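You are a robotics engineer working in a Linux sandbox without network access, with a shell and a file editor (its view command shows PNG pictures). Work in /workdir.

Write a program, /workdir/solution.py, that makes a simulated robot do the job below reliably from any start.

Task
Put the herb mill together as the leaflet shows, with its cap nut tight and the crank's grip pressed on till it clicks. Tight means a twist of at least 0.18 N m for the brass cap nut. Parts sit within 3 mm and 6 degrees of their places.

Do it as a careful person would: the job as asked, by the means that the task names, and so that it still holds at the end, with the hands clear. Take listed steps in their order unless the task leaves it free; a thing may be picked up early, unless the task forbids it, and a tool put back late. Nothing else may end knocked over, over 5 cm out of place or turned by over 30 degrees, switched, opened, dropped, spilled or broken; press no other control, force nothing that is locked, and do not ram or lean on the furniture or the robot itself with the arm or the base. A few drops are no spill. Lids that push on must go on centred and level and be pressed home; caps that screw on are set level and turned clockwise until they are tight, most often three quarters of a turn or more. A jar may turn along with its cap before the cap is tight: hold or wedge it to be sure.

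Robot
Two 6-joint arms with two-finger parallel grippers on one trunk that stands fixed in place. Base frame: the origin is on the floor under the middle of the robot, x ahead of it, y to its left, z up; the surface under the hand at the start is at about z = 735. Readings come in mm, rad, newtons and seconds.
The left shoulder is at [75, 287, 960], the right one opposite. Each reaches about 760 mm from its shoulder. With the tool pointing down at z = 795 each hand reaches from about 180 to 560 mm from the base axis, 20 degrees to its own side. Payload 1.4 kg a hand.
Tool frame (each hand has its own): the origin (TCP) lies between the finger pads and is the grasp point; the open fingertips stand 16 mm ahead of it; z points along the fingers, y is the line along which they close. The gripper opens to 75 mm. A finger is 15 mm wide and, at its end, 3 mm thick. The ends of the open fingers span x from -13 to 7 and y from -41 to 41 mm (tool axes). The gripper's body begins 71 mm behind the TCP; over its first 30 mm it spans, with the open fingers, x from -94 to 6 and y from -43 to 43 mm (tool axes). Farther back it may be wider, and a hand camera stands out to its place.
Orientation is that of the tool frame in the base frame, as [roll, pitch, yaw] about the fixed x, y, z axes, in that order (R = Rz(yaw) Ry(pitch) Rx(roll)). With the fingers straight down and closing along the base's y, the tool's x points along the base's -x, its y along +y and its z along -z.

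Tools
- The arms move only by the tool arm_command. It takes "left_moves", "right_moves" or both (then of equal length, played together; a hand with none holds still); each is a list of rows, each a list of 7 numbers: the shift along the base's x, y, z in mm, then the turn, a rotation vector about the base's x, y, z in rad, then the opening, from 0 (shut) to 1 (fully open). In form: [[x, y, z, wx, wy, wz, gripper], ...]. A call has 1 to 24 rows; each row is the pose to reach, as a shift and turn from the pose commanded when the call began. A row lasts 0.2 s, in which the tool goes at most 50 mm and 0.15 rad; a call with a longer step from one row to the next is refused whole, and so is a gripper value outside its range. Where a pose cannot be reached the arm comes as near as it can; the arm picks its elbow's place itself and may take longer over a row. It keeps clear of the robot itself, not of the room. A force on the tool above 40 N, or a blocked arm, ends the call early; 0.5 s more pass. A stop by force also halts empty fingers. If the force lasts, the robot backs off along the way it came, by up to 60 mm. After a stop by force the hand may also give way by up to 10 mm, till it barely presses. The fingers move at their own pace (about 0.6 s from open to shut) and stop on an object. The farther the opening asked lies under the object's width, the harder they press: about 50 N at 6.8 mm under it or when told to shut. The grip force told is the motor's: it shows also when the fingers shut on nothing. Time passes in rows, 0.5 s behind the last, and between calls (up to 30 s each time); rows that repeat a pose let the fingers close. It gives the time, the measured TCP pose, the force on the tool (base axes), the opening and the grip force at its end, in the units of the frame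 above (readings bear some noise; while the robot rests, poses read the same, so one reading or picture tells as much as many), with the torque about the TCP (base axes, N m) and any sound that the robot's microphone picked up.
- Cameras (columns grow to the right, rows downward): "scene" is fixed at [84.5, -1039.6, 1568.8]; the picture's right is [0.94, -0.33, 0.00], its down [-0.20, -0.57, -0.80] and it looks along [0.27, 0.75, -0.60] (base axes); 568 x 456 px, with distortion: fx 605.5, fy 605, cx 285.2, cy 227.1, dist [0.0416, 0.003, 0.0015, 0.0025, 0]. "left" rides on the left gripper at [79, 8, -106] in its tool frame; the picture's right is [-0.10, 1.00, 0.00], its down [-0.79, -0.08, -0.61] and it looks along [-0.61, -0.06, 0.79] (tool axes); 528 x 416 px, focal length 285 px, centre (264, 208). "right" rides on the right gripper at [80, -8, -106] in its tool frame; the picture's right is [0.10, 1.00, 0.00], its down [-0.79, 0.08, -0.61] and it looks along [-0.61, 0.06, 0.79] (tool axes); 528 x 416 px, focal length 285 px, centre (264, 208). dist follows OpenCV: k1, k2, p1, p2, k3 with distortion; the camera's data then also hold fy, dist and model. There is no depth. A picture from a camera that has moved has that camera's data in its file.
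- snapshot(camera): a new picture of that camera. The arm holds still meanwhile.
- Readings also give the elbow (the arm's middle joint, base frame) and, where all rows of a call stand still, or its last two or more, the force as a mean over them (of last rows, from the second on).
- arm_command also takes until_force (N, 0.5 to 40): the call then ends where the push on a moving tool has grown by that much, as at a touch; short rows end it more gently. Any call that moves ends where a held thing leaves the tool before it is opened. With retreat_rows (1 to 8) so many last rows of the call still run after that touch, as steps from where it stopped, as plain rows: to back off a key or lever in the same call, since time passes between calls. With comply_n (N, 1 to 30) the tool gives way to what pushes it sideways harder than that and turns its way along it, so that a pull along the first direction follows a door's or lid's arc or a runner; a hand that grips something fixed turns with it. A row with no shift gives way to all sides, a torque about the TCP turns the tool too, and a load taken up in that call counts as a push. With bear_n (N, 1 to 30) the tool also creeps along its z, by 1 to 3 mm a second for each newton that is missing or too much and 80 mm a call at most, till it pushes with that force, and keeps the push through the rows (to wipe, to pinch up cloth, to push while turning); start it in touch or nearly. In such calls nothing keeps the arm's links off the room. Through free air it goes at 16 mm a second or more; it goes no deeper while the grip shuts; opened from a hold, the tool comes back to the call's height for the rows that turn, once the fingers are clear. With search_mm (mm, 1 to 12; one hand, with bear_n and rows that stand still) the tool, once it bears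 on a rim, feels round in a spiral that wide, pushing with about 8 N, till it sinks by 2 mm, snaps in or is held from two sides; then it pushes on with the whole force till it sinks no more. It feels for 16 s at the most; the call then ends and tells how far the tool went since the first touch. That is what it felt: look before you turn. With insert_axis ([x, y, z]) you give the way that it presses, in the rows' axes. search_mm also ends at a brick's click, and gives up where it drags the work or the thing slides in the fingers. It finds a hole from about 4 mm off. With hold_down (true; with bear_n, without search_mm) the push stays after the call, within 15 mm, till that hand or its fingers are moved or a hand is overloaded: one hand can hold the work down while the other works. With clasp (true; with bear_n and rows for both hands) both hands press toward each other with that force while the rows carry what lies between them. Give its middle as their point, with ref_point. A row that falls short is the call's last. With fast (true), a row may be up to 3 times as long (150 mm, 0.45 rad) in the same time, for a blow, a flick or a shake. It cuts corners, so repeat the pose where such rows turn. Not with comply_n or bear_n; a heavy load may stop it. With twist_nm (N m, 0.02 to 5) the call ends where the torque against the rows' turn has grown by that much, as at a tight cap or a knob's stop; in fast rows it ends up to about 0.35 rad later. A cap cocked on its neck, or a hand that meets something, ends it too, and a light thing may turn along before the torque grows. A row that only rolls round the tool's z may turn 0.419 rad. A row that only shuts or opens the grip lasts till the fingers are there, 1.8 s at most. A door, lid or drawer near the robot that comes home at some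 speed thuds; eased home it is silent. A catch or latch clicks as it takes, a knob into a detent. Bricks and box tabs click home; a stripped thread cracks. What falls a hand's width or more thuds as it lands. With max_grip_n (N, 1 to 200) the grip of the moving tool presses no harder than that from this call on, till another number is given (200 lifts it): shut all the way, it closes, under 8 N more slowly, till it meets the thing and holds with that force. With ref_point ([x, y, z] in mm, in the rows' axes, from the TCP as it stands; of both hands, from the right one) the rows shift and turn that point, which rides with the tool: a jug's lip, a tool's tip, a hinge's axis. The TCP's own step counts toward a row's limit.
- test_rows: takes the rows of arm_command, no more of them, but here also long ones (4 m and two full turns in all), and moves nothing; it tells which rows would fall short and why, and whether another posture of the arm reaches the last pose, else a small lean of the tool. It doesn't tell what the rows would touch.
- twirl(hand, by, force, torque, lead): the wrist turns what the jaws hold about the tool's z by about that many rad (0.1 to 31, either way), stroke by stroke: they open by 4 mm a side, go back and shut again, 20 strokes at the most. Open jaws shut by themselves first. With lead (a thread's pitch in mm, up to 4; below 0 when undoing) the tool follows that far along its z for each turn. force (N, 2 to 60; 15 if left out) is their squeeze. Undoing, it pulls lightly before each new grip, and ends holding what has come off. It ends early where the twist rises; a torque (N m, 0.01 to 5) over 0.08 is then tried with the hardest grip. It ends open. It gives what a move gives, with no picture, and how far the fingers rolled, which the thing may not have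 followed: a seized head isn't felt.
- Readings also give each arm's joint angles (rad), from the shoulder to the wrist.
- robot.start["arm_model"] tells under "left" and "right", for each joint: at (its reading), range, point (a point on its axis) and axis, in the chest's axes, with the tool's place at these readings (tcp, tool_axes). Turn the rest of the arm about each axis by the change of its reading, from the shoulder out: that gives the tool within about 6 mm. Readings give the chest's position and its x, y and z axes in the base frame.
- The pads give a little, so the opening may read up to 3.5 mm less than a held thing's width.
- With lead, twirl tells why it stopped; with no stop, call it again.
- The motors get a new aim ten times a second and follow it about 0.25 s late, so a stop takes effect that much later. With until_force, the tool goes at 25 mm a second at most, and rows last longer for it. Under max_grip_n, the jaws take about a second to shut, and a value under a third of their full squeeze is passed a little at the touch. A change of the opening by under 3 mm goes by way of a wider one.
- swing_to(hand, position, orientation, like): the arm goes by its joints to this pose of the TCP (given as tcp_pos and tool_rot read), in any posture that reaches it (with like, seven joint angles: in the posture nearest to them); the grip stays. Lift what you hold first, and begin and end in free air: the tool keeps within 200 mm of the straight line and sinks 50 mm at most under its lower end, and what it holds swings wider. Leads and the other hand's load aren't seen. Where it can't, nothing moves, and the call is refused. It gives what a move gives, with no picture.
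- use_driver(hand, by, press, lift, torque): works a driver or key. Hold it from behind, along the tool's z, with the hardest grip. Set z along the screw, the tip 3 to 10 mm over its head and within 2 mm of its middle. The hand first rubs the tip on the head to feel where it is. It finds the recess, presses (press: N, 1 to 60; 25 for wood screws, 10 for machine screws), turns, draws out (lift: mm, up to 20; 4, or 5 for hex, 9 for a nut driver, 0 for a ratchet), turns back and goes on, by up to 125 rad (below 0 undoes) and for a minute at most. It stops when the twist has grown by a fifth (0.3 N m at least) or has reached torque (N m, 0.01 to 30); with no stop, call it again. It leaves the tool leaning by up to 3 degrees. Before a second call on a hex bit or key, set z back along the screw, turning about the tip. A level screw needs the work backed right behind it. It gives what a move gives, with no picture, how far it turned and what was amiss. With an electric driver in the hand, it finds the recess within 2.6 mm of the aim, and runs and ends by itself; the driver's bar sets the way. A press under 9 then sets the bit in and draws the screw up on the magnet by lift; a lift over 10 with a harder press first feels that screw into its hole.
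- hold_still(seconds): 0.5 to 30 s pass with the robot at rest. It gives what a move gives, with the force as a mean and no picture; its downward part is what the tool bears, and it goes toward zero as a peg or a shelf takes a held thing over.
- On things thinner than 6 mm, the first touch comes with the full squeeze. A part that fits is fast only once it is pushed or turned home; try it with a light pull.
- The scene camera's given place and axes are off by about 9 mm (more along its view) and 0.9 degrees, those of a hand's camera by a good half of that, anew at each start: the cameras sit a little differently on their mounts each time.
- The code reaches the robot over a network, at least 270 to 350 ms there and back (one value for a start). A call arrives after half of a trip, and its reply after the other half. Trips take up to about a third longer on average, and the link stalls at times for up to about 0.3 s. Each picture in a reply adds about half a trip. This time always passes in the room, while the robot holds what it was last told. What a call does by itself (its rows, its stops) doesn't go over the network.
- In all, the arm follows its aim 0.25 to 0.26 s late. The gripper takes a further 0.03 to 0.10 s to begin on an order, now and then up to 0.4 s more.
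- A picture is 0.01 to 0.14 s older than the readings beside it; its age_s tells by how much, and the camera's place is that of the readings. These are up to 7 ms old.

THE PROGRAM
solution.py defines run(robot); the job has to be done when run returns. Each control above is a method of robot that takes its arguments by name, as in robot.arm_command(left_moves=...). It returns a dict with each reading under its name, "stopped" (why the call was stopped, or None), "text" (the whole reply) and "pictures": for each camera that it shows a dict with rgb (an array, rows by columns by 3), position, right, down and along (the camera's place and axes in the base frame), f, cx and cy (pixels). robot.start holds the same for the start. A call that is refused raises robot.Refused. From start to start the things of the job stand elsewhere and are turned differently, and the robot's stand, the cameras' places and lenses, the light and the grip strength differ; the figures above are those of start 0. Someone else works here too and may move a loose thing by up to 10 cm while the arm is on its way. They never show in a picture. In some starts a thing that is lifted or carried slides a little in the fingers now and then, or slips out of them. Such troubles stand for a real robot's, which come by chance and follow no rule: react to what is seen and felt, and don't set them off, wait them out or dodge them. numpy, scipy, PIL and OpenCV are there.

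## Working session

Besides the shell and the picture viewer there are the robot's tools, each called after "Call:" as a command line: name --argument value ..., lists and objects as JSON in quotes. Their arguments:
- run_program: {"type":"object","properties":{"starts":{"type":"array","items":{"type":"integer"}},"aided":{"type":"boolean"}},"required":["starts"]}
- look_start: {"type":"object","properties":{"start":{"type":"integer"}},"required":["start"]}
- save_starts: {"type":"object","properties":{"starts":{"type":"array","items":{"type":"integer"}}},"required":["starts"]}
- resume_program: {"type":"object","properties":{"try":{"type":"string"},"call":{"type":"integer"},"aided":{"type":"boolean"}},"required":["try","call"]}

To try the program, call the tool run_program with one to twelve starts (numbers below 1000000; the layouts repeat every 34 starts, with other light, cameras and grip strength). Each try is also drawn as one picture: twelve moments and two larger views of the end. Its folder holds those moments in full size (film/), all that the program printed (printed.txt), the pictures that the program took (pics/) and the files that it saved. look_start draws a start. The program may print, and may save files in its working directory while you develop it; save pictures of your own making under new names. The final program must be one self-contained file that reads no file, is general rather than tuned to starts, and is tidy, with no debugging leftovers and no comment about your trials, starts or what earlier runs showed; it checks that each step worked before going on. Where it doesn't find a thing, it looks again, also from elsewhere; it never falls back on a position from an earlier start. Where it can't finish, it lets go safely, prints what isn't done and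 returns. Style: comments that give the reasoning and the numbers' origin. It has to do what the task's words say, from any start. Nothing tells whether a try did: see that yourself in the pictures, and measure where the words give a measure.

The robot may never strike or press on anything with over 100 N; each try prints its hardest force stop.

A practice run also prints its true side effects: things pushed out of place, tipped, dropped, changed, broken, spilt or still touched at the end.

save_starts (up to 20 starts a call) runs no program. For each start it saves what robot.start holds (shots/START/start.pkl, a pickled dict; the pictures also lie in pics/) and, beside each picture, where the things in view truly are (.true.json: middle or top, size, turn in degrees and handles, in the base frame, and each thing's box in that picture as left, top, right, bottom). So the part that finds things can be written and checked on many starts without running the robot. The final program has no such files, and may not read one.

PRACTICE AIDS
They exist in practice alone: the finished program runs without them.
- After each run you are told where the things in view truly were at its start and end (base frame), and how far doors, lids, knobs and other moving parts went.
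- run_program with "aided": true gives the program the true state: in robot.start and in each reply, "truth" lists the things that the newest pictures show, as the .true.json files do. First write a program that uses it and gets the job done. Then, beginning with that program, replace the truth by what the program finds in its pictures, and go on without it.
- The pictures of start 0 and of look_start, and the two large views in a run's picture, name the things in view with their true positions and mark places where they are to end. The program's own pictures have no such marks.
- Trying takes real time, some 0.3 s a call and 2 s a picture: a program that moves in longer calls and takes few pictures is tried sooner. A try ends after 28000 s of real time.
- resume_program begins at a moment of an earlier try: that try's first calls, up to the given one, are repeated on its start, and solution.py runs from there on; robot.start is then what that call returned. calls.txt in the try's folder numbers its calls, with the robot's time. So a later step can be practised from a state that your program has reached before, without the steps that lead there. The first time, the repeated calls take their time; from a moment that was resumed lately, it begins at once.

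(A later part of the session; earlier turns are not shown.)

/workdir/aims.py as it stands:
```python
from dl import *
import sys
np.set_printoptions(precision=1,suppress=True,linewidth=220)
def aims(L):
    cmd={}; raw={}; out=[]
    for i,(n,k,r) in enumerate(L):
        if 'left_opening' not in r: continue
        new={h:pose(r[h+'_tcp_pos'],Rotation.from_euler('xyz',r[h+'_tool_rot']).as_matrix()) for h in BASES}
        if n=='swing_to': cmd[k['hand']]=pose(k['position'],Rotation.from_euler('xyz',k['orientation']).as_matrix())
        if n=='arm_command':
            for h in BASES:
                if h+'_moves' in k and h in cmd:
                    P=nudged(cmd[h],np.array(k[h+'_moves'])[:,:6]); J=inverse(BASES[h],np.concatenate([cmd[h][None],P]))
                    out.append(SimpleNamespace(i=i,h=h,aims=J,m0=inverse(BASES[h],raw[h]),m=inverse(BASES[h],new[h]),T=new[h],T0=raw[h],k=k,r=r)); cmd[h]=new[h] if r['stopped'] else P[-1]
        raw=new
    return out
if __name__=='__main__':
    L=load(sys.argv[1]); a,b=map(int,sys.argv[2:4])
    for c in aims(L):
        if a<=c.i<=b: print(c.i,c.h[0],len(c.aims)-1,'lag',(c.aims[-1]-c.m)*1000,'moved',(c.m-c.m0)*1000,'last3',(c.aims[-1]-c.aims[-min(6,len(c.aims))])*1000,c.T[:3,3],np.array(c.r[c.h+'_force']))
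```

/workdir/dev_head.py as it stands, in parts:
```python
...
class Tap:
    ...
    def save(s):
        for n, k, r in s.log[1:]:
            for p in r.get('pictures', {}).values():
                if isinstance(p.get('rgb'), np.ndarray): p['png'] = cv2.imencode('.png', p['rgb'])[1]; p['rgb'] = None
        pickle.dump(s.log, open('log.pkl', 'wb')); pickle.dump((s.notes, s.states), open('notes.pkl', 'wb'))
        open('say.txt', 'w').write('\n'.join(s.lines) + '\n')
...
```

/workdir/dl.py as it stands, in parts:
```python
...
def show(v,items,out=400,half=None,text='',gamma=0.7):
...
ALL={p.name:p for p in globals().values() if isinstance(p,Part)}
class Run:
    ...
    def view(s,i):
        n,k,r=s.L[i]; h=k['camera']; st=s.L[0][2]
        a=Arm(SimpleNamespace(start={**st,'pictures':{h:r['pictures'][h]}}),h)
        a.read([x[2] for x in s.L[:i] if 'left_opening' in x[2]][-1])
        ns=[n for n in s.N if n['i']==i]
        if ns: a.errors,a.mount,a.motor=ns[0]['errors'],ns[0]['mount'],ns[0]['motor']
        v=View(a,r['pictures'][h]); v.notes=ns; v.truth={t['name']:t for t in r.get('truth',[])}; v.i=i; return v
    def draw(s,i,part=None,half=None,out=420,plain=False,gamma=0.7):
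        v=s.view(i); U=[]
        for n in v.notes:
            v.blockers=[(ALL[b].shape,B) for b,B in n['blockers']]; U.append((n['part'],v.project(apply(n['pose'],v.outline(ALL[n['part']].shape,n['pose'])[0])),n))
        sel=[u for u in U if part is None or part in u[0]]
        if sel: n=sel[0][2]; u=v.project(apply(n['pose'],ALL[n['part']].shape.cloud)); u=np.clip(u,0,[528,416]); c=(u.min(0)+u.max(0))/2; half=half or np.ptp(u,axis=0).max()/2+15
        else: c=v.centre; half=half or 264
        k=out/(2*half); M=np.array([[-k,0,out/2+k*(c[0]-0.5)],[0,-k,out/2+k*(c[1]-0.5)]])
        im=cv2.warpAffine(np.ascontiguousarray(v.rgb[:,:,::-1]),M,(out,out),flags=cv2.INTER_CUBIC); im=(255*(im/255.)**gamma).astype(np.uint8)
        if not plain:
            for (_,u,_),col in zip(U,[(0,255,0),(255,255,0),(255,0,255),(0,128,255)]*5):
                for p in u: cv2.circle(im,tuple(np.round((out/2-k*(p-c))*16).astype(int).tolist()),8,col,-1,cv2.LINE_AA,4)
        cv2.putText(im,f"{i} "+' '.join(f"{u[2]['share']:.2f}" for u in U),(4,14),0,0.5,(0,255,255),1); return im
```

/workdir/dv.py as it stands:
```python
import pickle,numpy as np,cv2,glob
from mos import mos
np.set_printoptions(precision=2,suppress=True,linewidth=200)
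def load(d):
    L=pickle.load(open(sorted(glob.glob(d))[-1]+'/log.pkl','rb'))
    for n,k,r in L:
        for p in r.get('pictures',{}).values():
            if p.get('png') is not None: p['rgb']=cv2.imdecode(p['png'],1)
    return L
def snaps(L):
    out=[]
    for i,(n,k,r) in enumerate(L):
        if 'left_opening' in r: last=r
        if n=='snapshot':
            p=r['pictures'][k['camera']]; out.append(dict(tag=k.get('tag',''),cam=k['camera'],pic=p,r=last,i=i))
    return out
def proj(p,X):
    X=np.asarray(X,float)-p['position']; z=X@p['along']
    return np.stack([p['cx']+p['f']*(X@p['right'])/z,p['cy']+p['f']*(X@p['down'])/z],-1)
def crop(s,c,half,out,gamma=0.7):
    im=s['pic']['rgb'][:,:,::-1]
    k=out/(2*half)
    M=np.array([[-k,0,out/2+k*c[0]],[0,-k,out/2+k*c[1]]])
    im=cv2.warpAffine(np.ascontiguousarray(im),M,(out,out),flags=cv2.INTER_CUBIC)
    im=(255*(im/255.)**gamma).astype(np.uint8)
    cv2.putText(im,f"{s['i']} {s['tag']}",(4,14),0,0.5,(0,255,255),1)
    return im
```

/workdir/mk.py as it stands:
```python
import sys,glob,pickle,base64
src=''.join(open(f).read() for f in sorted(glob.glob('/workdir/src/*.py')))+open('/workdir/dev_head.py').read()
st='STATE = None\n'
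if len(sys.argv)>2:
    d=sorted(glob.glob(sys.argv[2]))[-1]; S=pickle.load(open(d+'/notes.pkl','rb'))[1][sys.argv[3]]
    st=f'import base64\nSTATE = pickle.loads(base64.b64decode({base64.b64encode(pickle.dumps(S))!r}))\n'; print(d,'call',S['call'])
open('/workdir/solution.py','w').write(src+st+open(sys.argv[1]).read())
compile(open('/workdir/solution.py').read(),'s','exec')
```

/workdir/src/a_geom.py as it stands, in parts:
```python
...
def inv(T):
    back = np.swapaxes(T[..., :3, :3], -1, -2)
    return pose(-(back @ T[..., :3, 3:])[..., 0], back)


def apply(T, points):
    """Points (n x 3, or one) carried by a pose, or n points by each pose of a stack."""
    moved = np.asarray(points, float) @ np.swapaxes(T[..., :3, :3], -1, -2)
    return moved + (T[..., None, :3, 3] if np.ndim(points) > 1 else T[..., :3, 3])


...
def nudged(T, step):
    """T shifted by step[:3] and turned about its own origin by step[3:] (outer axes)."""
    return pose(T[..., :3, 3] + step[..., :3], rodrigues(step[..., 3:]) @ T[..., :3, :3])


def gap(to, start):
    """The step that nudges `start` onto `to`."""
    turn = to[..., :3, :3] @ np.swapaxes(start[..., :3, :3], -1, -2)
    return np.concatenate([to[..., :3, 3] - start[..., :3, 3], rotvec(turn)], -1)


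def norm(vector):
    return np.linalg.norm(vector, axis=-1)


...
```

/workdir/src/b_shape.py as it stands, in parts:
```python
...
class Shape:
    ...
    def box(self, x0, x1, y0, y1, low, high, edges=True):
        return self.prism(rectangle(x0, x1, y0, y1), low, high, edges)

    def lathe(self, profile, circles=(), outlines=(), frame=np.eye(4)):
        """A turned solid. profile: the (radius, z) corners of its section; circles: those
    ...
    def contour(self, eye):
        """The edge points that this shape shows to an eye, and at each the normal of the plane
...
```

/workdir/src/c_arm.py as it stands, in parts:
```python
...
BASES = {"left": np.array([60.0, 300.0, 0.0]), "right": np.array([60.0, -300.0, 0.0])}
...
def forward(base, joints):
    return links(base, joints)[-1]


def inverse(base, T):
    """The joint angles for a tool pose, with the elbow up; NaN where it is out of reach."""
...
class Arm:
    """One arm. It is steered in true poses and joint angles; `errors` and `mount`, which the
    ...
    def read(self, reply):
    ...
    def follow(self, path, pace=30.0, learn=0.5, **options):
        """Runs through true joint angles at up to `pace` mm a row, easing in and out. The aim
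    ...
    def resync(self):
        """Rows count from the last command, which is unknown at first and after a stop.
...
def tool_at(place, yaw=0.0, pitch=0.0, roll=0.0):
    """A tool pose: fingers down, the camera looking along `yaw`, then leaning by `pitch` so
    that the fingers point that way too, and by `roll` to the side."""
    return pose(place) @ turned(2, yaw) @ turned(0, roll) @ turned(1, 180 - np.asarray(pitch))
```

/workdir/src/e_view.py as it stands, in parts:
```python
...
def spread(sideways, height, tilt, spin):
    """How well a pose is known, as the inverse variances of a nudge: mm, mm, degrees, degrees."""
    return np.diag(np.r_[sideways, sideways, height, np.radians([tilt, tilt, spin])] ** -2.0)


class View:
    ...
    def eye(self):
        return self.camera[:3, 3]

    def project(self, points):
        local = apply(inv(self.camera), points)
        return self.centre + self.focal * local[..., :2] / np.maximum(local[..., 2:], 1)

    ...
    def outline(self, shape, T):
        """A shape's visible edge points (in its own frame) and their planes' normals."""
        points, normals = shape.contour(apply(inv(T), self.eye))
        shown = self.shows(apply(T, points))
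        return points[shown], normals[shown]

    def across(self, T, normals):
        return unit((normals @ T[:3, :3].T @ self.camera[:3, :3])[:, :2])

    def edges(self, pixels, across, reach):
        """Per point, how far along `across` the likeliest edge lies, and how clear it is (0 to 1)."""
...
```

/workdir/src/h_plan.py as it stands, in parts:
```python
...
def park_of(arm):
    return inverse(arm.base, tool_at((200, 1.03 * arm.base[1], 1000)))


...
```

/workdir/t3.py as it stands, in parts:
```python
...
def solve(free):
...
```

```bash
cd /workdir; cat dfit.py; cat m5.py | head -60; cat mos.py
```

```text
# development bundle adjuster: camera poses + shape dimensions
exec(open('/workdir/src/a_geom.py').read()); exec(open('/workdir/src/b_shape.py').read())
from dv import *
class V:
    def __init__(s,sn):
        p=sn['pic']; s.sn=sn; s.rgb=p['rgb']; s.f=p['f']; s.c=np.array([p['cx'],p['cy']])
        s.T0=pose(p['position'],Rotation.from_matrix(np.c_[p['right'],p['down'],p['along']]).as_matrix()); s.T=s.T0.copy()
        s.im=cv2.GaussianBlur(np.sqrt(s.rgb.astype(np.float32))*16,(0,0),0.6)
        s.mask=np.zeros(s.rgb.shape[:2],np.uint8)
        s.mask[172:,:]=1
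    def px(s,Xc): return s.c+s.f*Xc[...,:2]/Xc[...,2:]
    def grad(s):
        gx=cv2.Scharr(s.im,-1,1,0)/32; gy=cv2.Scharr(s.im,-1,0,1)/32
        a,b,c=(gx*gx).sum(2),(gx*gy).sum(2),(gy*gy).sum(2)
        out=[]
        for k in range(12):
            t=np.pi*k/12; C,S=np.cos(t),np.sin(t)
            m=np.sqrt(np.maximum(a*C*C+2*b*C*S+c*S*S,0)); o=np.sqrt(np.maximum(a*S*S-2*b*C*S+c*C*C,0))
            e=np.maximum(m-o,0); e=e/(e+5); e[s.mask>0]=0.15
            out.append(np.pad(cv2.GaussianBlur(e,(0,0),1.0),100,constant_values=0.15))
        return out
def visible(v,sh,To):
    M=inv(v.T)@To; eye=inv(M)[:3,3]
    X,N,st,ok=sh.contour(eye); ok=ok&~sh.hides(X,eye)
    Xc=apply(M,X); uv=v.px(Xc); n=(N@M[:3,:3].T)[:,:2]; n/=np.linalg.norm(n,axis=1)[:,None]+1e-9
    ok&=(uv[:,0]>3)&(uv[:,1]>3)&(uv[:,0]<524)&(uv[:,1]<412)
    ok[ok]&=v.mask[uv[ok,1].astype(int),uv[ok,0].astype(int)]==0
    return X,uv,n,ok
def coarse(v,sh,To,rad=35,rolls=(-4,-2,0,2,4),scs=(-0.04,0,0.04)):
    G=v.grad(); best=None; T=v.T.copy()
    d=To[:3,3]-T[:3,3]
    for roll in rolls:
      for sc in scs:
        v.T=nudged(T,np.r_[d*sc,unit(d)*np.radians(roll)])
        X,uv,n,ok=visible(v,sh,To); S=np.zeros((2*rad+1,2*rad+1),np.float32)
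        for (x,y),k in zip(np.round(uv[ok]).astype(int)+100,np.round(np.arctan2(n[ok,1],n[ok,0])*12/np.pi).astype(int)%12):
            S+=G[k][y-rad:y+rad+1,x-rad:x+rad+1]
        S/=max(ok.sum(),1); y,x=np.unravel_index(S.argmax(),S.shape)
        if best is None or S.max()>best[0]:
            m=uv[ok].mean(0); a=np.r_[(m-v.c)/v.f,1]; b=np.r_[(m+[x-rad,y-rad]-v.c)/v.f,1]
            best=(S.max(),v.T@pose(turn=swing_between(unit(b),unit(a))))
    v.T=best[1]; return best[0]
def edges(v,uv,n,rad):
    s=np.arange(-rad-1,rad+1.01,0.5); t=n[:,::-1]*[1,-1]
    acc=0
    for k in (-1,0,1):
        P=(uv[:,None]+s[None,:,None]*n[:,None]+k*t[:,None]-0.5).astype(np.float32)
        acc=acc+cv2.remap(v.im,P[...,0],P[...,1],cv2.INTER_CUBIC,borderMode=cv2.BORDER_REPLICATE)/3
    g=np.linalg.norm(acc[:,2:]-acc[:,:-2],axis=2); s=s[1:-1]
    pk=(g[:,1:-1]>=g[:,:-2])&(g[:,1:-1]>g[:,2:])
    gm=g[:,1:-1]; off=s[1:-1]+0.25*(g[:,:-2]-g[:,2:])/np.minimum(g[:,:-2]-2*gm+g[:,2:],-1e-6)
    sc=pk*gm/(gm+8)*np.exp(-0.5*(np.where(pk,off,0)/(0.6*rad))**2)
    j=sc.argmax(1); i=np.arange(len(j))
    return np.where(pk[i,j],off[i,j],0), np.where(pk[i,j],gm[i,j]/(gm[i,j]+8),0)
def bundle(items,build,dims,free,rads=(5,4,3,2,2,1.5,1.5),sig=(30,0.2),dsig=3):
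    dims=dict(dims)
    for rad in rads:
        sh=build(dims); pert=[build({**dims,k:dims[k]+1e-6}) for k in free]; nd=len(free)
        H=np.eye(nd)/dsig**2; b=np.zeros(nd); back=[]; rr=[]
        for v,To in items:
            X,uv,n,ok=visible(v,sh,To); M=inv(v.T)@To; eye=inv(M)[:3,3]
            X,uv,n=X[ok],uv[ok],n[ok]
            if len(X)<10: continue
            r,w=edges(v,uv,n,rad); w=w/(1+(r/(0.3*rad))**2)
            Xc=apply(M,X); g=np.c_[n,-(n*Xc[:,:2]).sum(1)/Xc[:,2]]*v.f/Xc[:,2:]
            go=g@M[:3,:3]; gw=go@To[:3,:3].T; Xw=X@To[:3,:3].T
            J=np.c_[gw,np.cross(Xw,gw)]
            Jd=np.array([((p.contour(eye)[0][ok]-X)*go).sum(1)*1e6 for p in pert]).reshape(nd,len(X)).T
            Hc=(J.T*w)@J+np.diag([1/sig[0]**2]*3+[1/sig[1]**2]*3); bc=(J.T*w)@r; C=(J.T*w)@Jd
            Hi=np.linalg.inv(Hc); H+=(Jd.T*w)@Jd-C.T@Hi@C; b+=(Jd.T*w)@r-C.T@Hi@bc
            back.append((v,To,Hi,bc,C)); v.q=np.mean(np.abs(r[w>0.1])<0.6)*np.mean(w>0.1); rr.append(v.q)
        dd=np.linalg.solve(H,b) if nd else np.zeros(0)
        for k,x in zip(free,dd): dims[k]+=x
        for v,To,Hi,bc,C in back:
            st=Hi@(bc-C@dd); v.T=To@inv(nudged(To,st))@v.T
    print('q',np.round(np.mean(rr),2),{k:round(float(dims[k]),2) for k in free})
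    return dims
def show(v,sh,To,out=440,half=None,dots=True):
    X,uv,n,ok=visible(v,sh,To)
    if ok.sum()==0: return np.zeros((out,out,3),np.uint8)
    lo,hi=uv[ok].min(0),uv[ok].max(0); c=(lo+hi)/2; half=half or (hi-lo).max()/2+12
    im=crop(v.sn,c-0.5,half,out); k=out/(2*half)
    if dots:
        for p in uv[ok]: cv2.circle(im,tuple(np.round((out/2-k*(p-c))*16).astype(int).tolist()),12,(0,255,0),-1,cv2.LINE_AA,4)
    return im
def truth(L):
    T={}
    for n,k,r in L:
        for t in r.get('truth',[]): T[t['name']]=t
    return T
def tpose(t): return pose([*t['centre'][:2],t['foot_top_z'][0]],rot_z(t['yaw']))
from dfit import *
from kin import Kin
import sys
out=pickle.load(open('cal.pkl','rb'))
def design(K,r,h,T0):
    q=np.array(r[h+'_joint angles'])[[0,1,3,4,5,6]]
    p,R,P,Ax=K.fk(q); c=T0[:3,3]; Rc=T0[:3,:3]
    return np.hstack([np.vstack([np.cross(Ax,c-P).T,Ax.T]),np.block([[Rc,0*Rc],[0*Rc,Rc]])])
def dataset():
    items={}
    for st in (14,21,33):
        L=load(f'runs/006_start{st}'); d=L[0][2]; tr=truth(L)
        for h in ('left','right'):
            K=Kin(d['arm_model'][h],np.array(d['chest position']),d['chest axes'])
            O=[o for o in out if o['st']==st and o['h']==h and o['q']>0.75]
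            W=np.array([1,1,1,200,200,200.])
            AA=np.vstack([design(K,o['r'],h,o['T0'])*W[:,None] for o in O]); y=np.concatenate([gap(o['T'],o['T0'])*W for o in O])
            pr=np.array([.03]*6+[4]*3+[.007]*3); x=np.linalg.solve(AA.T@AA+np.diag(1/pr**2),AA.T@y)
            for s in snaps(L):
                if s['cam']!=h or s['tag']=='cal': continue
                v=V(s); v.T=nudged(v.T0,design(K,s['r'],h,v.T0)@x); v.x=x; v.st=st
                name=' '.join(s['tag'].split()[:-2])
                if s['tag'].startswith('grip'): items.setdefault('fingers',[]).append(v); continue
                t=[t for t in L[s['i']][2]['truth'] if t['name']==name]
                if t and t[0]['tilt']==0: items.setdefault(name,[]).append((v,tpose(t[0])))
    return items
def screen(d):
    d=SimpleNamespace(**d)
    return Shape(1).lathe([(d.rh,0),(d.R,0),(d.R,d.t),(d.ri,d.t),(d.ri,1),(d.r,1),(d.r,d.H),(d.rh,d.H)],[1,2,3,6,7],[5])
def ring(d):
    d=SimpleNamespace(**d)
    s=Shape(1).lathe([(d.ri,0),(d.R,0),(d.R,d.h1),(d.rt,d.H),(d.ri,d.H)],[1,3,4],[1,2])
    return s.box(d.R-1,d.L,-d.w,d.w,d.z0,d.z1).box(-d.L,1-d.R,-d.w,d.w,d.z0,d.z1)
def cone(d):
    d=SimpleNamespace(**d)
    s=Shape(1).lathe([(0,0),(d.R,0),(d.rc,d.zc),(d.r,d.zc),(d.r,d.zs),(d.rt,d.zs),(d.rt,d.zq),(d.rt,d.H-2),(d.re,d.H),(0,d.H)],[1,2,4,8],[1,3,6,7])
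    return s.box(-d.a,d.a,-d.a,d.a,d.zs,d.zq)
def hopper(d):
    d=SimpleNamespace(**d)
    return Shape().lathe([(d.rb-3,0),(d.rb,0),(d.rb,d.z1),(d.R,d.z2),(d.R,d.H),(d.ri,d.H),(d.ri,d.z3),(d.rh,d.z4)],[1,4,5,7],[1,2,3])
def lid(d):
    d=SimpleNamespace(**d)
    return Shape().lathe([(d.rh,0),(d.rb,0),(d.rb,d.z1-1),(d.R,d.z1),(d.r,d.z2),(d.r,d.H),(d.rh,d.H)],[1,3,4,5,6],[4])
def spacer(d):
    d=SimpleNamespace(**d)
    return Shape(1).lathe([(d.rh,0),(d.R,0),(d.R,d.H),(d.rh,d.H)],[1,2,3],[1])
def nut(d):
    d=SimpleNamespace(**d)
    return Shape(1).lathe([(0,0),(d.R,0),(d.R,d.z1),(9,d.z2),(4.5,d.z3),(0,d.H)],[1,2],[1,2,3])
def grip(d):
    d=SimpleNamespace(**d)
    return Shape(1).lathe([(0,0),(d.r0,0),(d.r1,6),(d.r2,12),(d.r3,18),(d.r4,24),(d.r5,d.z5),(5,d.z6),(0,35)],[1,6],[1,2,3,4,5,6])
def crank(d):
    d=SimpleNamespace(**d); s=Shape(1)
    half=[(d.x0,-d.w+3),(d.x0+3,-d.w),(d.x1,-d.w),(d.xp,-d.e),(d.xp+0.55*d.l,-d.e*0.83),(d.xp+d.l,-d.e*0.3)]
    s.prism(half+[(x,-y) for x,y in half[::-1]],0,d.t,uprights=False)
    c=[(d.xh+x*d.a,y*d.a,d.t) for x,y in ((1,1),(-1,1),(-1,-1),(1,-1))]
    for i in range(4): s.line(c[i],c[i-1])
    return s.lathe([(0,d.t),(d.rp,d.t),(d.rp,d.H-2.5),(d.re,d.H),(0,d.H)],[1,3],[1,2],pose([d.xp,0,0]))
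def cbox(d):
import cv2,numpy as np,sys
def mos(files,out,cols=3,scale=1.0,rot=False,crop=None):
    ims=[]
    for f in files:
        im=cv2.imread(f) if isinstance(f,str) else f
        if crop: im=im[crop[1]:crop[3],crop[0]:crop[2]]
        if rot: im=im[::-1,::-1]
        im=cv2.resize(im,None,fx=scale,fy=scale,interpolation=cv2.INTER_CUBIC if scale>1 else cv2.INTER_AREA)
        if isinstance(f,str): cv2.putText(im,f.split('/')[-1][:-4],(4,14),0,0.5,(0,255,255),1)
        ims.append(im)
    H=max(i.shape[0] for i in ims); W=max(i.shape[1] for i in ims)
    ims=[cv2.copyMakeBorder(i,0,H-i.shape[0],0,W-i.shape[1],0) for i in ims]
    while len(ims)%cols: ims.append(np.zeros_like(ims[0]))
    cv2.imwrite(out,np.vstack([np.hstack(ims[i:i+cols]) for i in range(0,len(ims),cols)]))
```

```bash
cd /workdir; export OPENBLAS_NUM_THREADS=1; cat > z1.py <<'E'
from dl import *
R=Run('runs/014_start14')
ims=[]
def zoom(i,part,pt,half,gamma=0.6):
    v=R.view(i); n=[n for n in v.notes if part in n['part']][0]; c=v.project(apply(n['pose'],pt)); out=420
    k=out/(2*half); M=np.array([[-k,0,out/2+k*(c[0]-0.5)],[0,-k,out/2+k*(c[1]-0.5)]])
    im=cv2.warpAffine(np.ascontiguousarray(v.rgb[:,:,::-1]),M,(out,out),flags=cv2.INTER_CUBIC); im=(255*(im/255.)**gamma).astype(np.uint8); cv2.putText(im,f"{i} d{norm(apply(n['pose'],pt)-v.eye):.0f}",(4,14),0,0.5,(0,255,255),1); return im
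for i,p,pt,h in [(105,'cone',(0,0,95),70),(114,'cone',(0,0,95),70),(236,'cone',(0,0,95),35),(244,'crank',(10,0,5),60),(260,'crank',(0,0,5),45),(274,'crank',(0,0,5),45)]:
    try: ims.append(zoom(i,p,pt,h))
    except Exception as e: print(i,e)
mos(ims,'v/a.png',3)
E
python3 z1.py
```

```text
244 'camera'
```

View /workdir/v/a.png

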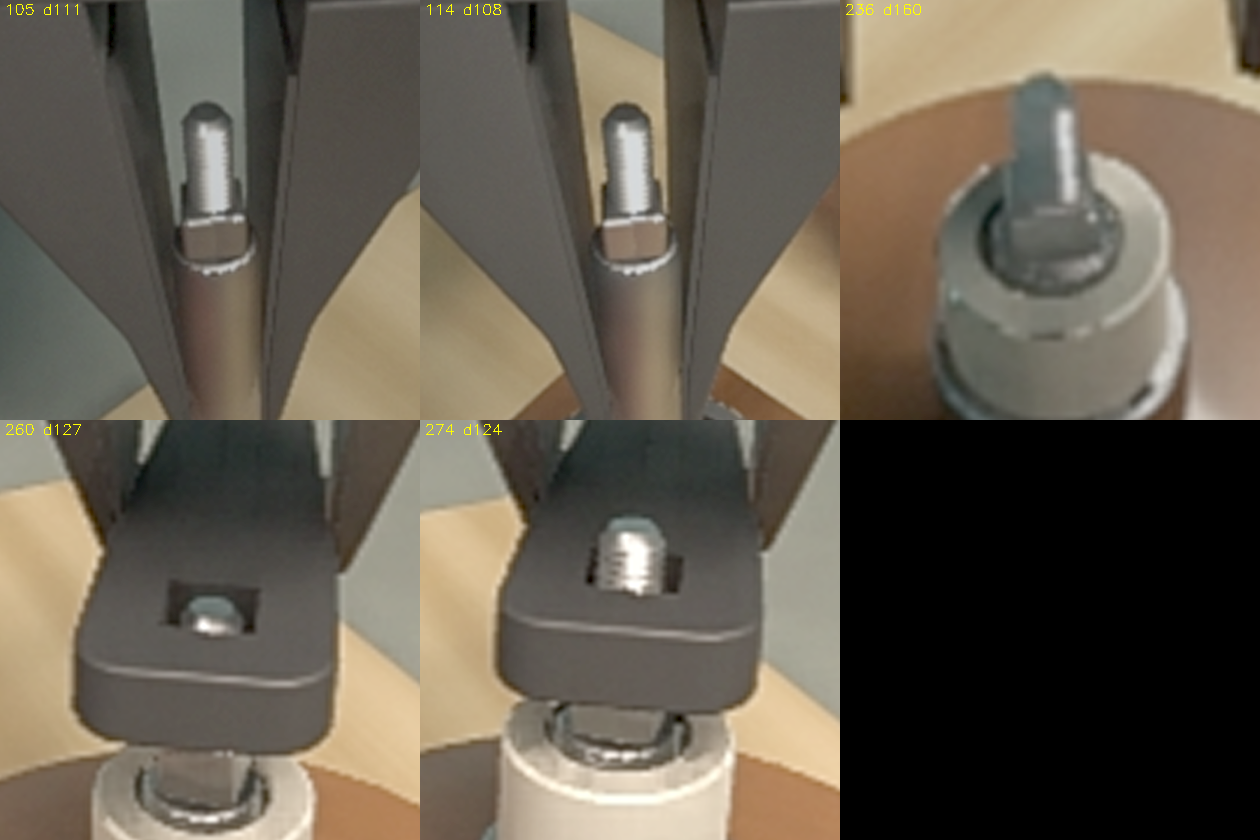

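```bash
cd /workdir; cat e4.py e5.py; cat runs/013_start21/printed.txt | head -60 | cut -c1-200; cat runs/015_start16/printed.txt runs/015_start16/say.txt | head -70 | cut -c1-200
```

```text
D6=np.array([1,1,1,57.3,57.3,57.3])
def tpose(t,P): return at(*t['centre'],t['yaw'])@pose(-P.middle)
def setup(robot):
    W=Hands(robot); T=robot.truth
    for a in W.arms: a.resync(); a.follow(park_of(a),40)
    t=T['mill body']; mill=Thing(MILL,tpose(t,MILL),spread(0.5,0.7,0.1+t['tilt'],0.5))
    for a in W.arms:
        s=np.sign(a.base[1]); find_mount(W.look(a))
        c=mill.middle; az=heading(c-a.base)
        C=np.array([(az+y,p,d) for y in range(-75,76,15) for p in range(-10,46,5) for d in (230,280,330)])
        P=tool_at([0,0,0],C[:,0],C[:,1]); ray=unit([-np.sin(0.28),0,np.cos(0.28)])
        P=shifted(P,c-apply(P,a.mount[:3,3])-C[:,2:]*(P[:,:3,:3]@ray)); J=inverse(a.base,P)
        ok=(a.slack(J)>0.12)&(P[:,2,3]>900)&(P[:,0,3]<560)&(s*P[:,1,3]>-110)&(P[:,1,3]<350)&(apply(P,a.mount[:3,3])[:,2]>920)
        J=J[ok]; got=[np.median(J,0)]; Wt=np.array([2,1,1,1,1.5,1])
        for k in range(5): got.append(J[np.min([norm((J-g)*Wt) for g in got],0).argmax()])
        got=got[1:]
        while got:
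            got.sort(key=lambda j:-norm(j-a.joints)); j=got.pop()
            mid=(j+a.joints)/2; Tm=forward(a.base,mid); up=inverse(a.base,shifted(Tm,[0,0,max(0,930-Tm[2,3])]))
            a.follow([mid if np.isnan(up).any() else up,j],40); v=W.look(a)
            sg=unit(mill.middle-v.eye); first=sum(x.arm is a for x in mill.sightings)<3
            tries=sorted([v.slide(MILL.shape,nudged(mill.pose,np.r_[sg*d,sg*r]),55 if first else 20) for d in ((-25,-12,0,12,25) if first else (0,)) for r in ((-.09,-.06,-.03,0,.03,.06,.09) if first else (0,))],key=lambda x:-x[0])
            f=max([v.fit(MILL.shape,X,spread(30,30,10,10),(5,5,4,4,3,3,2,2,1.5,1.5)) for _,X in tries[:3]],key=lambda f:f.share)
            if f.share>0.66: mill.saw(f); res=adjust(W.arms,[mill],2)
        a.follow(inverse(a.base,tool_at([300,s*200,1020],0,10)),40); W.look(a); a.follow(park_of(a),40)
    say('cal',len(mill.sightings),res)
    W.things[MILL]=mill; b=T.get('mill work board') or dict(centre=[440,0],yaw=-90); W.things[BOARD]=Thing(BOARD,at(*b['centre'][:2],735,b['yaw']+90))
    for P in PARTS: W.things[P]=Thing(P,tpose(T[P.name],P))
    return W

def run(robot):
    robot=Tap(robot)
    try:
        W=setup(robot); M=W.things[MILL]
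        for a,pitch in zip(W.arms[::-1],(0,30)):
            T=tool_at(M.pose[:3,3]+[0,0,150],heading(M.pose[:3,3]-a.base),pitch)@at(z=0); T=shifted(T,-0*UP); j0=inverse(a.base,T); W.go(a,j0)
            def lk(tag):
                v=W.look(a); robot.log[-1][1]['tag']=tag; f=W.match(v,MILL,M.pose,spread(5,5,3,3),15)
            for rep in range(2):
              for k in range(6):
                for s in (1,-1):
                    e=np.eye(6)[k]; a.follow([j0+0.03*s*e,j0],8,0); lk((pitch,k,-s))
            for k in (0,4):
                e=np.eye(6)[k]; a.follow([j0+0.03*e,j0],8,0); lk((pitch,'sweep',k))
                for n in range(8): a.send(np.array([a.aim+0.005*e]*2)); lk((pitch,'sweep',k))
            W.park(a)
    except Exception: print(traceback.format_exc()[-500:])
    robot.save()
def run(robot):
    robot=Tap(robot); rng=np.random.default_rng(0)
    try:
        A=[Arm(robot,h) for h in BASES]
        for a in A: a.resync(); a.follow(park_of(a),40)
        a=A[1]; F=np.array([6,20,11,9,8,8])/1000
        j0=inverse(a.base,tool_at([410,-110,935],30,10)); a.follow(j0,40); a0=a.motor.copy()
        def send(rows,tag): a.send(np.array(rows)); robot.log[-1][1]['tag']=tag
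        for name,e in [('all',np.array([1,1,1,-1,1,1.])),('j2',np.eye(6)[1]),('j3',np.eye(6)[2]),('j4',-np.eye(6)[3]),('j5',np.eye(6)[4])]:
            for back in (0.008,0.02):
                for n in (1,3,8):
                    for rep in range(7):
                        lo=a0-e*(F+back); hi=a0+e*(F+rng.uniform(-0.002,0.002,6))
                        send([lo,lo]+list(np.linspace(lo+2*e*F,hi,n+1)[1:]),(name,back,n))
            send([a0],None)
        for k in range(5):
            e=np.eye(6)[k]
            for s in (1,-1):
                for n in range(14): send([a0+s*e*(F[k]-0.006+0.003*n)],('sweep',k,s))
                send([a0+s*e*0.03,a0-s*e*F],None)
            send([a0],None)
    except Exception: print(traceback.format_exc()[-500:])
    robot.save()
```

```bash
cd /workdir; cat > e6.py <<'E'
def run(robot):
    robot=Tap(robot); rng=np.random.default_rng(0)
    try:
        A=[Arm(robot,h) for h in BASES]
        for a in A: a.resync(); a.follow(park_of(a),40)
        a=A[1]; F=np.array([6,18,9,8,7,8])/1000
        j0=inverse(a.base,tool_at([410,-110,935],30,10)); a.follow(j0,40); a0=a.motor.copy(); a.resync()
        def send(rows,tag):
            rows=np.array(rows); r=gap(forward(a.base,rows),forward(a.base,a.aim)); a.read(robot.arm_command(right_moves=np.c_[r,np.ones(len(r))].tolist())); a.aim=rows[-1]; robot.log[-1][1]['tag']=tag
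        for name,hi,lo,per in [('a',3,0.5,1),('b',5,0.7,1),('c',2,0.5,2),('d',3,0.6,2),('e',2,0.6,3)]:
            E=[]
            for rep in range(10):
                t=a0+rng.uniform(-0.012,0.012,6); n=22//per; s=(-1)**rep*np.array([1,1,-1,1,1,1])
                send(np.repeat([t+s*(-1)**k*F*x for k,x in enumerate(np.geomspace(hi,lo,n))],per,0).tolist()+[t],name)
                E.append(np.r_[(t-a.motor)*1000,gap(forward(a.base,t),a.reading)[:3]])
            E=np.array(E); print(name,'mean',E.mean(0),'sd',np.diff(E[::2],axis=0).std(0)/1.41,'odd-even',E[1::2].mean(0)-E[::2].mean(0))
    except Exception: print(traceback.format_exc()[-500:])
    robot.save()
E
python3 mk.py e6.py
```

```text
(no output)
```

Call:
run_program --starts '[16]'

```text
start 16: the program ran to its end; ended at 66 s after 17 calls; force stops 0; side effects: none; picture: runs/016_start16/film.png
truly, at the start (base frame, mm): mill body middle [404.0, -72.0, 786.0], turned 19.0 degrees; brass screen middle [341.0, -252.0, 751.0], turned 179.0 degrees; ring burr middle [593.0, 265.0, 759.0], turned 46.0 degrees; cone burr middle [391.0, 290.0, 799.0], turned -66.0 degrees; red hopper middle [610.0, 91.0, 769.0], turned 150.0 degrees; hopper lid middle [503.0, -268.0, 756.0], turned -171.0 degrees; white spacer middle [606.0, -78.0, 751.0], turned 47.0 degrees; crank middle [410.0, -420.0, 757.0], turned -118.0 degrees; catch box middle [319.0, -353.0, 763.0], turned -8.0 degrees; brass cap nut middle [524.0, -99.0, 754.0], turned -24.0 degrees; crank grip middle [531.0, -420.0, 762.0], turned 34.0 degrees; door lever middle [39.0, 572.0, 1021.0], turned to -0.0 degrees (shut 0.0, open 40.0)
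truly, at the end (base frame, mm): mill body middle [404.0, -72.0, 786.0], turned 19.0 degrees; brass screen middle [341.0, -252.0, 751.0], turned 179.0 degrees; ring burr middle [593.0, 265.0, 759.0], turned 46.0 degrees; cone burr middle [391.0, 290.0, 799.0], turned -66.0 degrees; red hopper middle [610.0, 91.0, 769.0], turned 150.0 degrees; hopper lid middle [503.0, -268.0, 756.0], turned -171.0 degrees; white spacer middle [606.0, -78.0, 751.0], turned 47.0 degrees; crank middle [410.0, -420.0, 757.0], turned -118.0 degrees; catch box middle [319.0, -353.0, 763.0], turned -8.0 degrees; brass cap nut middle [524.0, -99.0, 754.0], turned -24.0 degrees; crank grip middle [531.0, -420.0, 762.0], turned 34.0 degrees; mill work board middle [472.0, -69.0, 745.0], turned -91.0 degrees; door lever middle [39.0, 572.0, 1021.0], turned to -0.0 degrees (shut 0.0, open 40.0); mill leaflet middle [826.0, -57.0, 868.0], turned -93.0 degrees
truly, parts that move: door lever turns from 0 (shut) to 40 (open) degrees: -0 at the start, -0 to -0 on the way, -0 at the end
a mean [ 0.4 -2.4 -1.9 -0.4  0.1  0.3  0.6  0.3  1.4] sd [0.9 0.6 1.4 1.5 0.7 3.  0.2 0.3 0.3] odd-even [ 0.4  0.  -0.3 -0.6  0.3  0.2  0.1  0.3  0.1]
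                                                                    ~~~~~~~~~~~~~~~~~^^^^^^^^^^^^^^^^^^^^^^^^^^^^^^^^^^^^^^^^^^^^^^^
  File "solution.py", line 1142, in call
    try: r = getattr(s.r, name)(**k)
             ~~~~~~~~~~~~~~~~~~^^^^^
    return self._answer()
           ~~~~~~~~~~~~^^
Refused: row 2 steps farther than a row can; nothing moved
```

```bash
cd /workdir; cat > e6.py <<'E'
def run(robot):
    robot=Tap(robot); rng=np.random.default_rng(0)
    try:
        A=[Arm(robot,h) for h in BASES]
        for a in A: a.resync(); a.follow(park_of(a),40)
        for a,P in ((A[1],tool_at([410,-110,935],30,10)),(A[0],tool_at([560,50,860],-20,30))):
          F=np.array([6,18,9,8,7,8])/1000
          j0=inverse(a.base,P); a.follow(j0,40); a0=a.motor.copy(); a.resync()
          def send(rows,tag):
            rows=np.array(rows); r=gap(forward(a.base,rows),forward(a.base,a.aim)); a.read(robot.arm_command(**{a.hand+'_moves':np.c_[r,np.ones(len(r))].tolist()})); a.aim=rows[-1]; robot.log[-1][1]['tag']=tag
          for name,hi,lo,per,n in [('a',3,0.5,1,22),('b',2.2,0.7,1,22),('c',2,0.5,2,11),('d',2.5,0.7,1,11)]:
            E=[]
            for rep in range(10):
                t=a0+rng.uniform(-0.012,0.012,6); s=(-1)**rep*np.array([1,1,-1,1,1,1])
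                send(np.repeat([t+s*(-1)**k*F*x for k,x in enumerate(np.geomspace(hi,lo,n))],per,0).tolist()+[t],name)
                E.append(np.r_[(t-a.motor)*1000,gap(forward(a.base,t),a.reading)[:3]])
            E=np.array(E); print(name,'mean',E.mean(0)[:6],'sd',np.diff(E,axis=0).std(0)/1.41)
          for amp in (1.5,2,3):
            E=[]
            for rep in range(4):
                s=(-1)**rep*np.array([1,1,-1,1,1,1]); send([a0+s*(-1)**k*F*amp for k in range(7)]+[a0],'amp'); E.append(a.motor)
            print(amp,(E[3]-E[2])*500)
          a.follow(park_of(a),40)
    except Exception: print(traceback.format_exc()[-500:])
    robot.save()
E
python3 mk.py e6.py
```

```text
(no output)
```

Call:
run_program --starts '[14]'

```text
start 14: the program ran to its end; ended at 476 s after 114 calls; force stops 0; side effects: none; picture: runs/017_start14/film.png
truly, at the start (base frame, mm): mill body middle [409.0, 32.0, 786.0], turned 0.0 degrees; brass screen middle [372.0, 223.0, 751.0], turned -30.0 degrees; ring burr middle [477.0, 387.0, 759.0], turned 2.0 degrees; cone burr middle [350.0, 357.0, 799.0], turned 52.0 degrees; red hopper middle [596.0, 46.0, 769.0], turned 156.0 degrees; hopper lid middle [575.0, -273.0, 756.0], turned -153.0 degrees; white spacer middle [514.0, 187.0, 751.0], turned -157.0 degrees; crank middle [461.0, -266.0, 757.0], turned -75.0 degrees; catch box middle [628.0, -112.0, 761.0], turned 178.0 degrees; brass cap nut middle [300.0, -248.0, 747.0], turned 176.0 degrees; crank grip middle [346.0, -234.0, 762.0], turned -178.0 degrees; mill work board middle [461.0, 16.0, 745.0], turned -90.0 degrees
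truly, at the end (base frame, mm): mill body middle [409.0, 32.0, 786.0], turned 0.0 degrees; brass screen middle [372.0, 223.0, 751.0], turned -30.0 degrees; ring burr middle [477.0, 387.0, 759.0], turned 2.0 degrees; cone burr middle [350.0, 357.0, 799.0], turned 52.0 degrees; red hopper middle [596.0, 46.0, 769.0], turned 156.0 degrees; hopper lid middle [575.0, -273.0, 756.0], turned -153.0 degrees; white spacer middle [514.0, 187.0, 751.0], turned -157.0 degrees; crank middle [461.0, -266.0, 757.0], turned -75.0 degrees; catch box middle [628.0, -112.0, 761.0], turned 178.0 degrees; brass cap nut middle [300.0, -248.0, 747.0], turned 176.0 degrees; crank grip middle [346.0, -234.0, 762.0], turned -178.0 degrees; door lever middle [39.0, 672.0, 1021.0], turned to -0.0 degrees (shut 0.0, open 40.0)
truly, parts that move: door lever turns from 0 (shut) to 40 (open) degrees: -0 at the start, -0 to -0 on the way, -0 at the end
a mean [ 1.  -3.2 -0.1 -1.2 -1.   0.8] sd [2.9 2.6 4.  2.3 1.6 2.3 0.4 0.7 0.4]
b mean [-0.2 -1.  -3.6 -0.1 -2.2 -1.3] sd [3.7 3.3 4.  3.9 1.2 2.7 0.7 0.3 1.2]
c mean [ 0.2 -1.5 -4.1  0.4 -0.9  0.4] sd [2.7 3.6 5.1 2.4 1.5 2.  0.7 0.6 0.8]
d mean [ 0.3 -0.8 -3.2 -0.8 -0.7  1.6] sd [3.4 3.6 4.6 2.7 1.4 3.  0.8 0.3 0.7]
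1.5 [ 0.  -4.1  6.2 -4.1 -1.5 -2.4]
2 [ 0.  -4.  -0.3 -3.7  0.2 -1. ]
3 [-1.9 -8.6  1.6 -4.9 -5.  -6.9]
a mean [-0.2 -0.8 -4.5  0.5 -1.2 -0.7] sd [3.3 3.8 7.  4.7 2.6 1.1 1.2 0.9 3.4]
b mean [ 0.6 -2.6  0.7 -2.1  0.4  0.1] sd [ 2.7  4.  10.2  7.8  1.5  2.1  1.4  0.6  3.3]
c mean [ 1.7 -1.  -6.5  2.9  0.5  1. ] sd [2.6 8.2 7.4 5.7 0.8 1.6 1.2 0.7 4.6]
d mean [ 0.7  1.9 -5.5  0.6  0.4  0.4] sd [2.5 4.4 7.8 5.9 1.9 1.6 1.2 0.5 3.3]
1.5 [ 0.   2.8 -2.6  2.  -1.8 -4.2]
2 [ 0.  -7.1 13.8 -6.7 -1.7 -6. ]
3 [ 0.  -9.9  7.9 -9.3 -2.6 -3. ]
```

```bash
cd /workdir; export OPENBLAS_NUM_THREADS=1; cat > z1.py <<'E'
from aims import *
L=load('runs/017_start14')
for c in aims(L):
    if c.k.get('tag') in ('a','c') : print(c.i,c.h[0],c.k['tag'],'wanted',((c.aims[-1]-c.m0)*1000).round(0),'err',((c.aims[-1]-c.m)*1000).round(0), round(c.r['t']-L[c.i-1][2]['t'],1))
E
python3 z1.py
```

```text
7 r a wanted [  2.  -5. -11. -12.   6.  10.] err [ 1.  0. -2.  1. -1. -2.] 5.4
8 r a wanted [  0.  11.  10.  24.  -1. -23.] err [-2. -6.  5. -4. -1. -2.] 5.5
9 r a wanted [  4. -22.  10. -23.   0.  11.] err [ 0. -1. -3.  2.  2.  2.] 5.4
10 r a wanted [-13.   8. -20.   1.  -2.   5.] err [-0. -7.  6. -2.  0.  3.] 5.4
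11 r a wanted [ 7. -8. 29. 18.  1.  3.] err [ 1. -2. -2. -2. -2.  2.] 5.5
12 r a wanted [  3.  -2. -22.  -8.  -6.  -6.] err [ 1. -3. -3. -0. -1. -1.] 5.4
13 r a wanted [-4.  9. 16. -9.  0. -0.] err [ 2. -4. -4.  1. -1.  3.] 5.5
14 r a wanted [  5. -17. -17.  13. -10.  10.] err [-3. -4.  1. -1. -5. -2.] 5.4
15 r a wanted [-15.   8.  10. -16.  11. -16.] err [-1. -3. -1. -3. -1.  3.] 5.4
16 r a wanted [  5. -19.  -9.  11. -16.   3.] err [-0. -3.  1. -4. -1.  1.] 5.5
27 r c wanted [ -9.  -5.   2.   9. -16.   3.] err [ 2.  1. -4. -1.  1.  4.] 5.5
28 r c wanted [ 15.  -4. -25.  -7.   9.  12.] err [-0. -3.  4. -3. -2. -1.] 5.4
29 r c wanted [-2.  5.  8. -0.  3.  1.] err [ 0.  2. -7.  2.  0.  1.] 5.5
30 r c wanted [  4.  -2.  -1.   6.   1. -11.] err [-1. -2. -7.  1. -2.  1.] 5.6
31 r c wanted [-15.  11. -19.   7. -13.  17.] err [ 1. -6.  2. -1. -0.  2.] 5.4
32 r c wanted [ -9. -19.   3.  -6.  -4.  -1.] err [ 1. -0. -8.  5. -2. -1.] 5.5
33 r c wanted [23. -6. 10. -9.  1. -8.] err [ 0. -5. -3.  0.  0. -0.] 5.4
34 r c wanted [-11.  16.  -5.   6.  -2.  10.] err [-1.  4. -7.  1. -3. -1.] 5.5
35 r c wanted [  8.  -8. -18.  18.  -1. -18.] err [-1. -0. -5. -0. -2. -3.] 5.4
36 r c wanted [-1.  7.  2. -1. 13. 11.] err [ 4. -5. -5.  0.  0.  3.] 5.5
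62 l a wanted [-6. 12. 11. -3.  8.  3.] err [  0.  -5. -11.   8.   2.   0.] 5.5
63 l a wanted [ 12.  -6. -29.  16.  -8.  -6.] err [-2. -3.  5. -7. -5.  1.] 5.4
64 l a wanted [  6.  -6.  15. -17.   7.  -5.] err [ 1. -7. -7. -1.  0.  1.] 5.4
65 l a wanted [-6. -7.  0. -3. -2.  4.] err [ 0.  2.  6. -4. -3.  1.] 5.5
66 l a wanted [ -8.  -7.  -0.  -9. -13.  -4.] err [-2.  4.  2. -6. -4. -2.] 5.4
67 l a wanted [ 7. 15. -7.  8.  6. 22.] err [ 2.  2.  2. -6. -0. -0.] 5.5
68 l a wanted [ 5. -8. 22.  1. -8. -6.] err [-2. -6. -9.  4. -2. -3.] 5.5
69 l a wanted [  0.  -5. -12.  -2.  -7.  -2.] err [ 1. -1. -8.  3.  1. -2.] 5.6
70 l a wanted [ -7. -10. -19. -12.   6. -10.] err [  1.   4. -17.   7.   1.  -1.] 5.4
71 l a wanted [ -3.  16. -24.  27.   6.   9.] err [-1.  1. -7.  7. -2. -2.] 5.5
82 l c wanted [ 17.   7.  -0. -16.  -8.  -6.] err [  4.  -2. -12.   3.   1.   0.] 5.4
83 l c wanted [ -2. -11.   0.  -1.  10.   9.] err [ 1.  5. -5.  2. -1.  2.] 5.4
84 l c wanted [ -7.  18. -13.  17.  -9.   1.] err [-0. -8.  5. -6. -1.  0.] 5.5
85 l c wanted [  7. -16. -10. -18.  20.  -4.] err [-0.  2. -3.  1.  1. -1.] 5.4
86 l c wanted [ 8. 11.  6.  8. -2. 12.] err [  2.   3. -23.  10.   0.   3.] 5.5
87 l c wanted [  2.   2. -15.  21.   0.  -9.] err [ 2. -2. -7.  4.  1.  0.] 5.4
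88 l c wanted [ -0. -18. -13.  -9. -13.  18.] err [-2.  3.  0. -4.  0.  0.] 5.5
89 l c wanted [-17.   1.  -2.  10.   2.  -2.] err [ -1. -11.  -9.   7.   1.   1.] 5.5
90 l c wanted [ 1.  3.  6.  1. 18. -5.] err [ 3.  8. -6.  1.  0.  4.] 5.4
91 l c wanted [ 22.  14. -11.   5.  -8.  -2.] err [ 1. -9. -6. 12.  1.  0.] 5.5
```

```bash
cd /workdir; export OPENBLAS_NUM_THREADS=1; cat > refit.py <<'E'
from dl import *
from scipy.spatial import cKDTree
def gather(name,globs,minshare=0.55,maxd=210,held=None,minlen=100):
    out=[]
    for d in sorted(sum([glob.glob(g) for g in globs],[])):
        R=Run(d)
        for n in R.N:
            if n['part']==name and n['share']>minshare and n['length']>minlen and (held is None or n['held']==held):
                v=R.view(n['i']); v.blockers=[(ALL[b].shape,B) for b,B in n['blockers']]
                if norm(apply(n['pose'],ALL[name].middle)-v.eye)<maxd: out.append([v,n['pose']])
    return out
def refit(items,build,dims,free,rads=(3,2,2,1.5,1.5,1.5)):
    dims=dict(dims); nd=len(free); B=lambda d:build(SimpleNamespace(**d))
    for rad in rads:
        sh=B(dims); pert=[B({**dims,k:dims[k]+0.02}) for k in free]; H=np.eye(nd)/1.0**2; b=np.zeros(nd); back=[]; q=[]
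        for p in pert: p.hides=lambda X,e:np.zeros(len(X),bool)
        for it in items:
            v,T=it; X,N=v.outline(sh,T)
            if len(X)<15: continue
            P=apply(T,X); ac=v.across(T,N); r,c=v.edges(v.project(P),ac,rad); l=apply(inv(v.camera),P)
            g=np.c_[ac,-(ac*l[:,:2]).sum(1)/l[:,2]]*v.focal/l[:,2:]@v.camera[:3,:3].T; w=c/(1+(r/(0.3*rad))**2)
            J=np.c_[g,np.cross(P-T[:3,3],g)]; eye=apply(inv(T),v.eye); Jd=[]
            for p in pert:
                Y=p.contour(eye)[0]; D=Y[cKDTree(Y).query(X)[1]]-X; D[norm(D)>0.1]=0; Jd.append((D@T[:3,:3].T*g).sum(1)/0.02)
            Jd=np.array(Jd).reshape(nd,-1).T; Hi=np.linalg.inv((J.T*w)@J+spread(3,3,1,1)); bc=(J.T*w)@r; C=(J.T*w)@Jd
            H+=(Jd.T*w)@Jd-C.T@Hi@C; b+=(Jd.T*w)@r-C.T@Hi@bc; back.append((it,Hi,bc,C)); q.append(np.mean(np.minimum(c/0.4,1)*(abs(r)<0.7)))
        dd=np.linalg.solve(H,b)
        for k,x in zip(free,dd): dims[k]+=x
        for it,Hi,bc,C in back: it[1]=nudged(it[1],Hi@(bc-C@dd))
    print(len(items),'q',np.round(np.mean(q),2),{k:round(float(dims[k]),2) for k in free}); return B(dims)
def pics(items,sh,n=3,plain=False):
    sel=[items[int(k)] for k in np.linspace(0,len(items)-1,n)]
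    return [show(v,[(sh,T)],420) for v,T in sel]
E
cat > z2.py <<'E'
from refit import *
G=['runs/012_*','runs/014_*']; ims=[]
def ring(d):
    s=Shape(1).lathe([(d.ri,0),(d.R,0),(d.R,d.h1),(d.rt,d.H),(d.ri,d.H)],[1,3,4],[1,2])
    return s.box(d.R-1,d.L,-d.w,d.w,d.z0,d.z1).box(-d.L,1-d.R,-d.w,d.w,d.z0,d.z1)
I=gather('ring burr',G); sh=refit(I,ring,dict(ri=22.4,R=27.9,h1=27.7,rt=26.3,H=30,L=34.5,w=3.4,z0=8.2,z1=13.2),'ri h1 rt H L w z0 z1'.split()); ims+=pics(I,sh)
def cone(d):
    return Shape(1).lathe([(0,0),(d.R,0),(d.rc,d.zc),(d.r,d.zc),(d.r,d.zs),(d.rt,d.zs),(d.rt,d.zq),(d.rt,d.H-2),(d.re,d.H),(0,d.H)],[1,2,4,8],[1,3,6]).box(-4,4,-4,4,d.zs,d.zq,False)
I=gather('cone burr',G,maxd=260); sh=refit(I,cone,dict(R=17.1,rc=7.8,zc=20.9,r=6,zs=89.7,rt=2.7,zq=97,re=1.8,H=111),'R rc zc r zs rt re'.split()); ims+=pics(I,sh)
def lid(d): return Shape().lathe([(d.rh,0),(41.7,0),(41.7,5),(d.R,d.z0),(d.R,d.z1),(d.r,d.z2),(d.r,d.H),(d.rh,d.H)],[4,5,6,7],[5])
I=gather('hopper lid',G); sh=refit(I,lid,dict(rh=6.4,R=47.4,z0=6,z1=8,r=12.4,z2=12,H=25),'rh z1 r z2'.split()); ims+=pics(I,sh)
def spacer(d): return Shape(1).lathe([(d.rh,0),(d.R,0),(d.R,d.H),(d.rh,d.H)],[1,2,3],[1])
I=gather('white spacer',G); sh=refit(I,spacer,dict(rh=6.5,R=11,H=13.8),['rh','H'])
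mos(ims,'v/a.png',3)
E
time python3 z2.py
```

```text
Traceback (most recent call last):
  File "/workdir/z2.py", line 6, in <module>
    I=gather('ring burr',G); sh=refit(I,ring,dict(ri=22.4,R=27.9,h1=27.7,rt=26.3,H=30,L=34.5,w=3.4,z0=8.2,z1=13.2),'ri h1 rt H L w z0 z1'.split()); ims+=pics(I,sh)
  File "/workdir/refit.py", line 9, in gather
    v=R.view(n['i']); v.blockers=[(ALL[b].shape,B) for b,B in n['blockers']]
  File "/workdir/dl.py", line 41, in view
    if ns: a.errors,a.mount,a.motor=ns[0]['errors'],ns[0]['mount'],ns[0]['motor']
                                                                   ~~~~~^^^^^^^^^
KeyError: 'motor'

real	0m0.847s
user	0m0.649s
sys	0m0.116s
```

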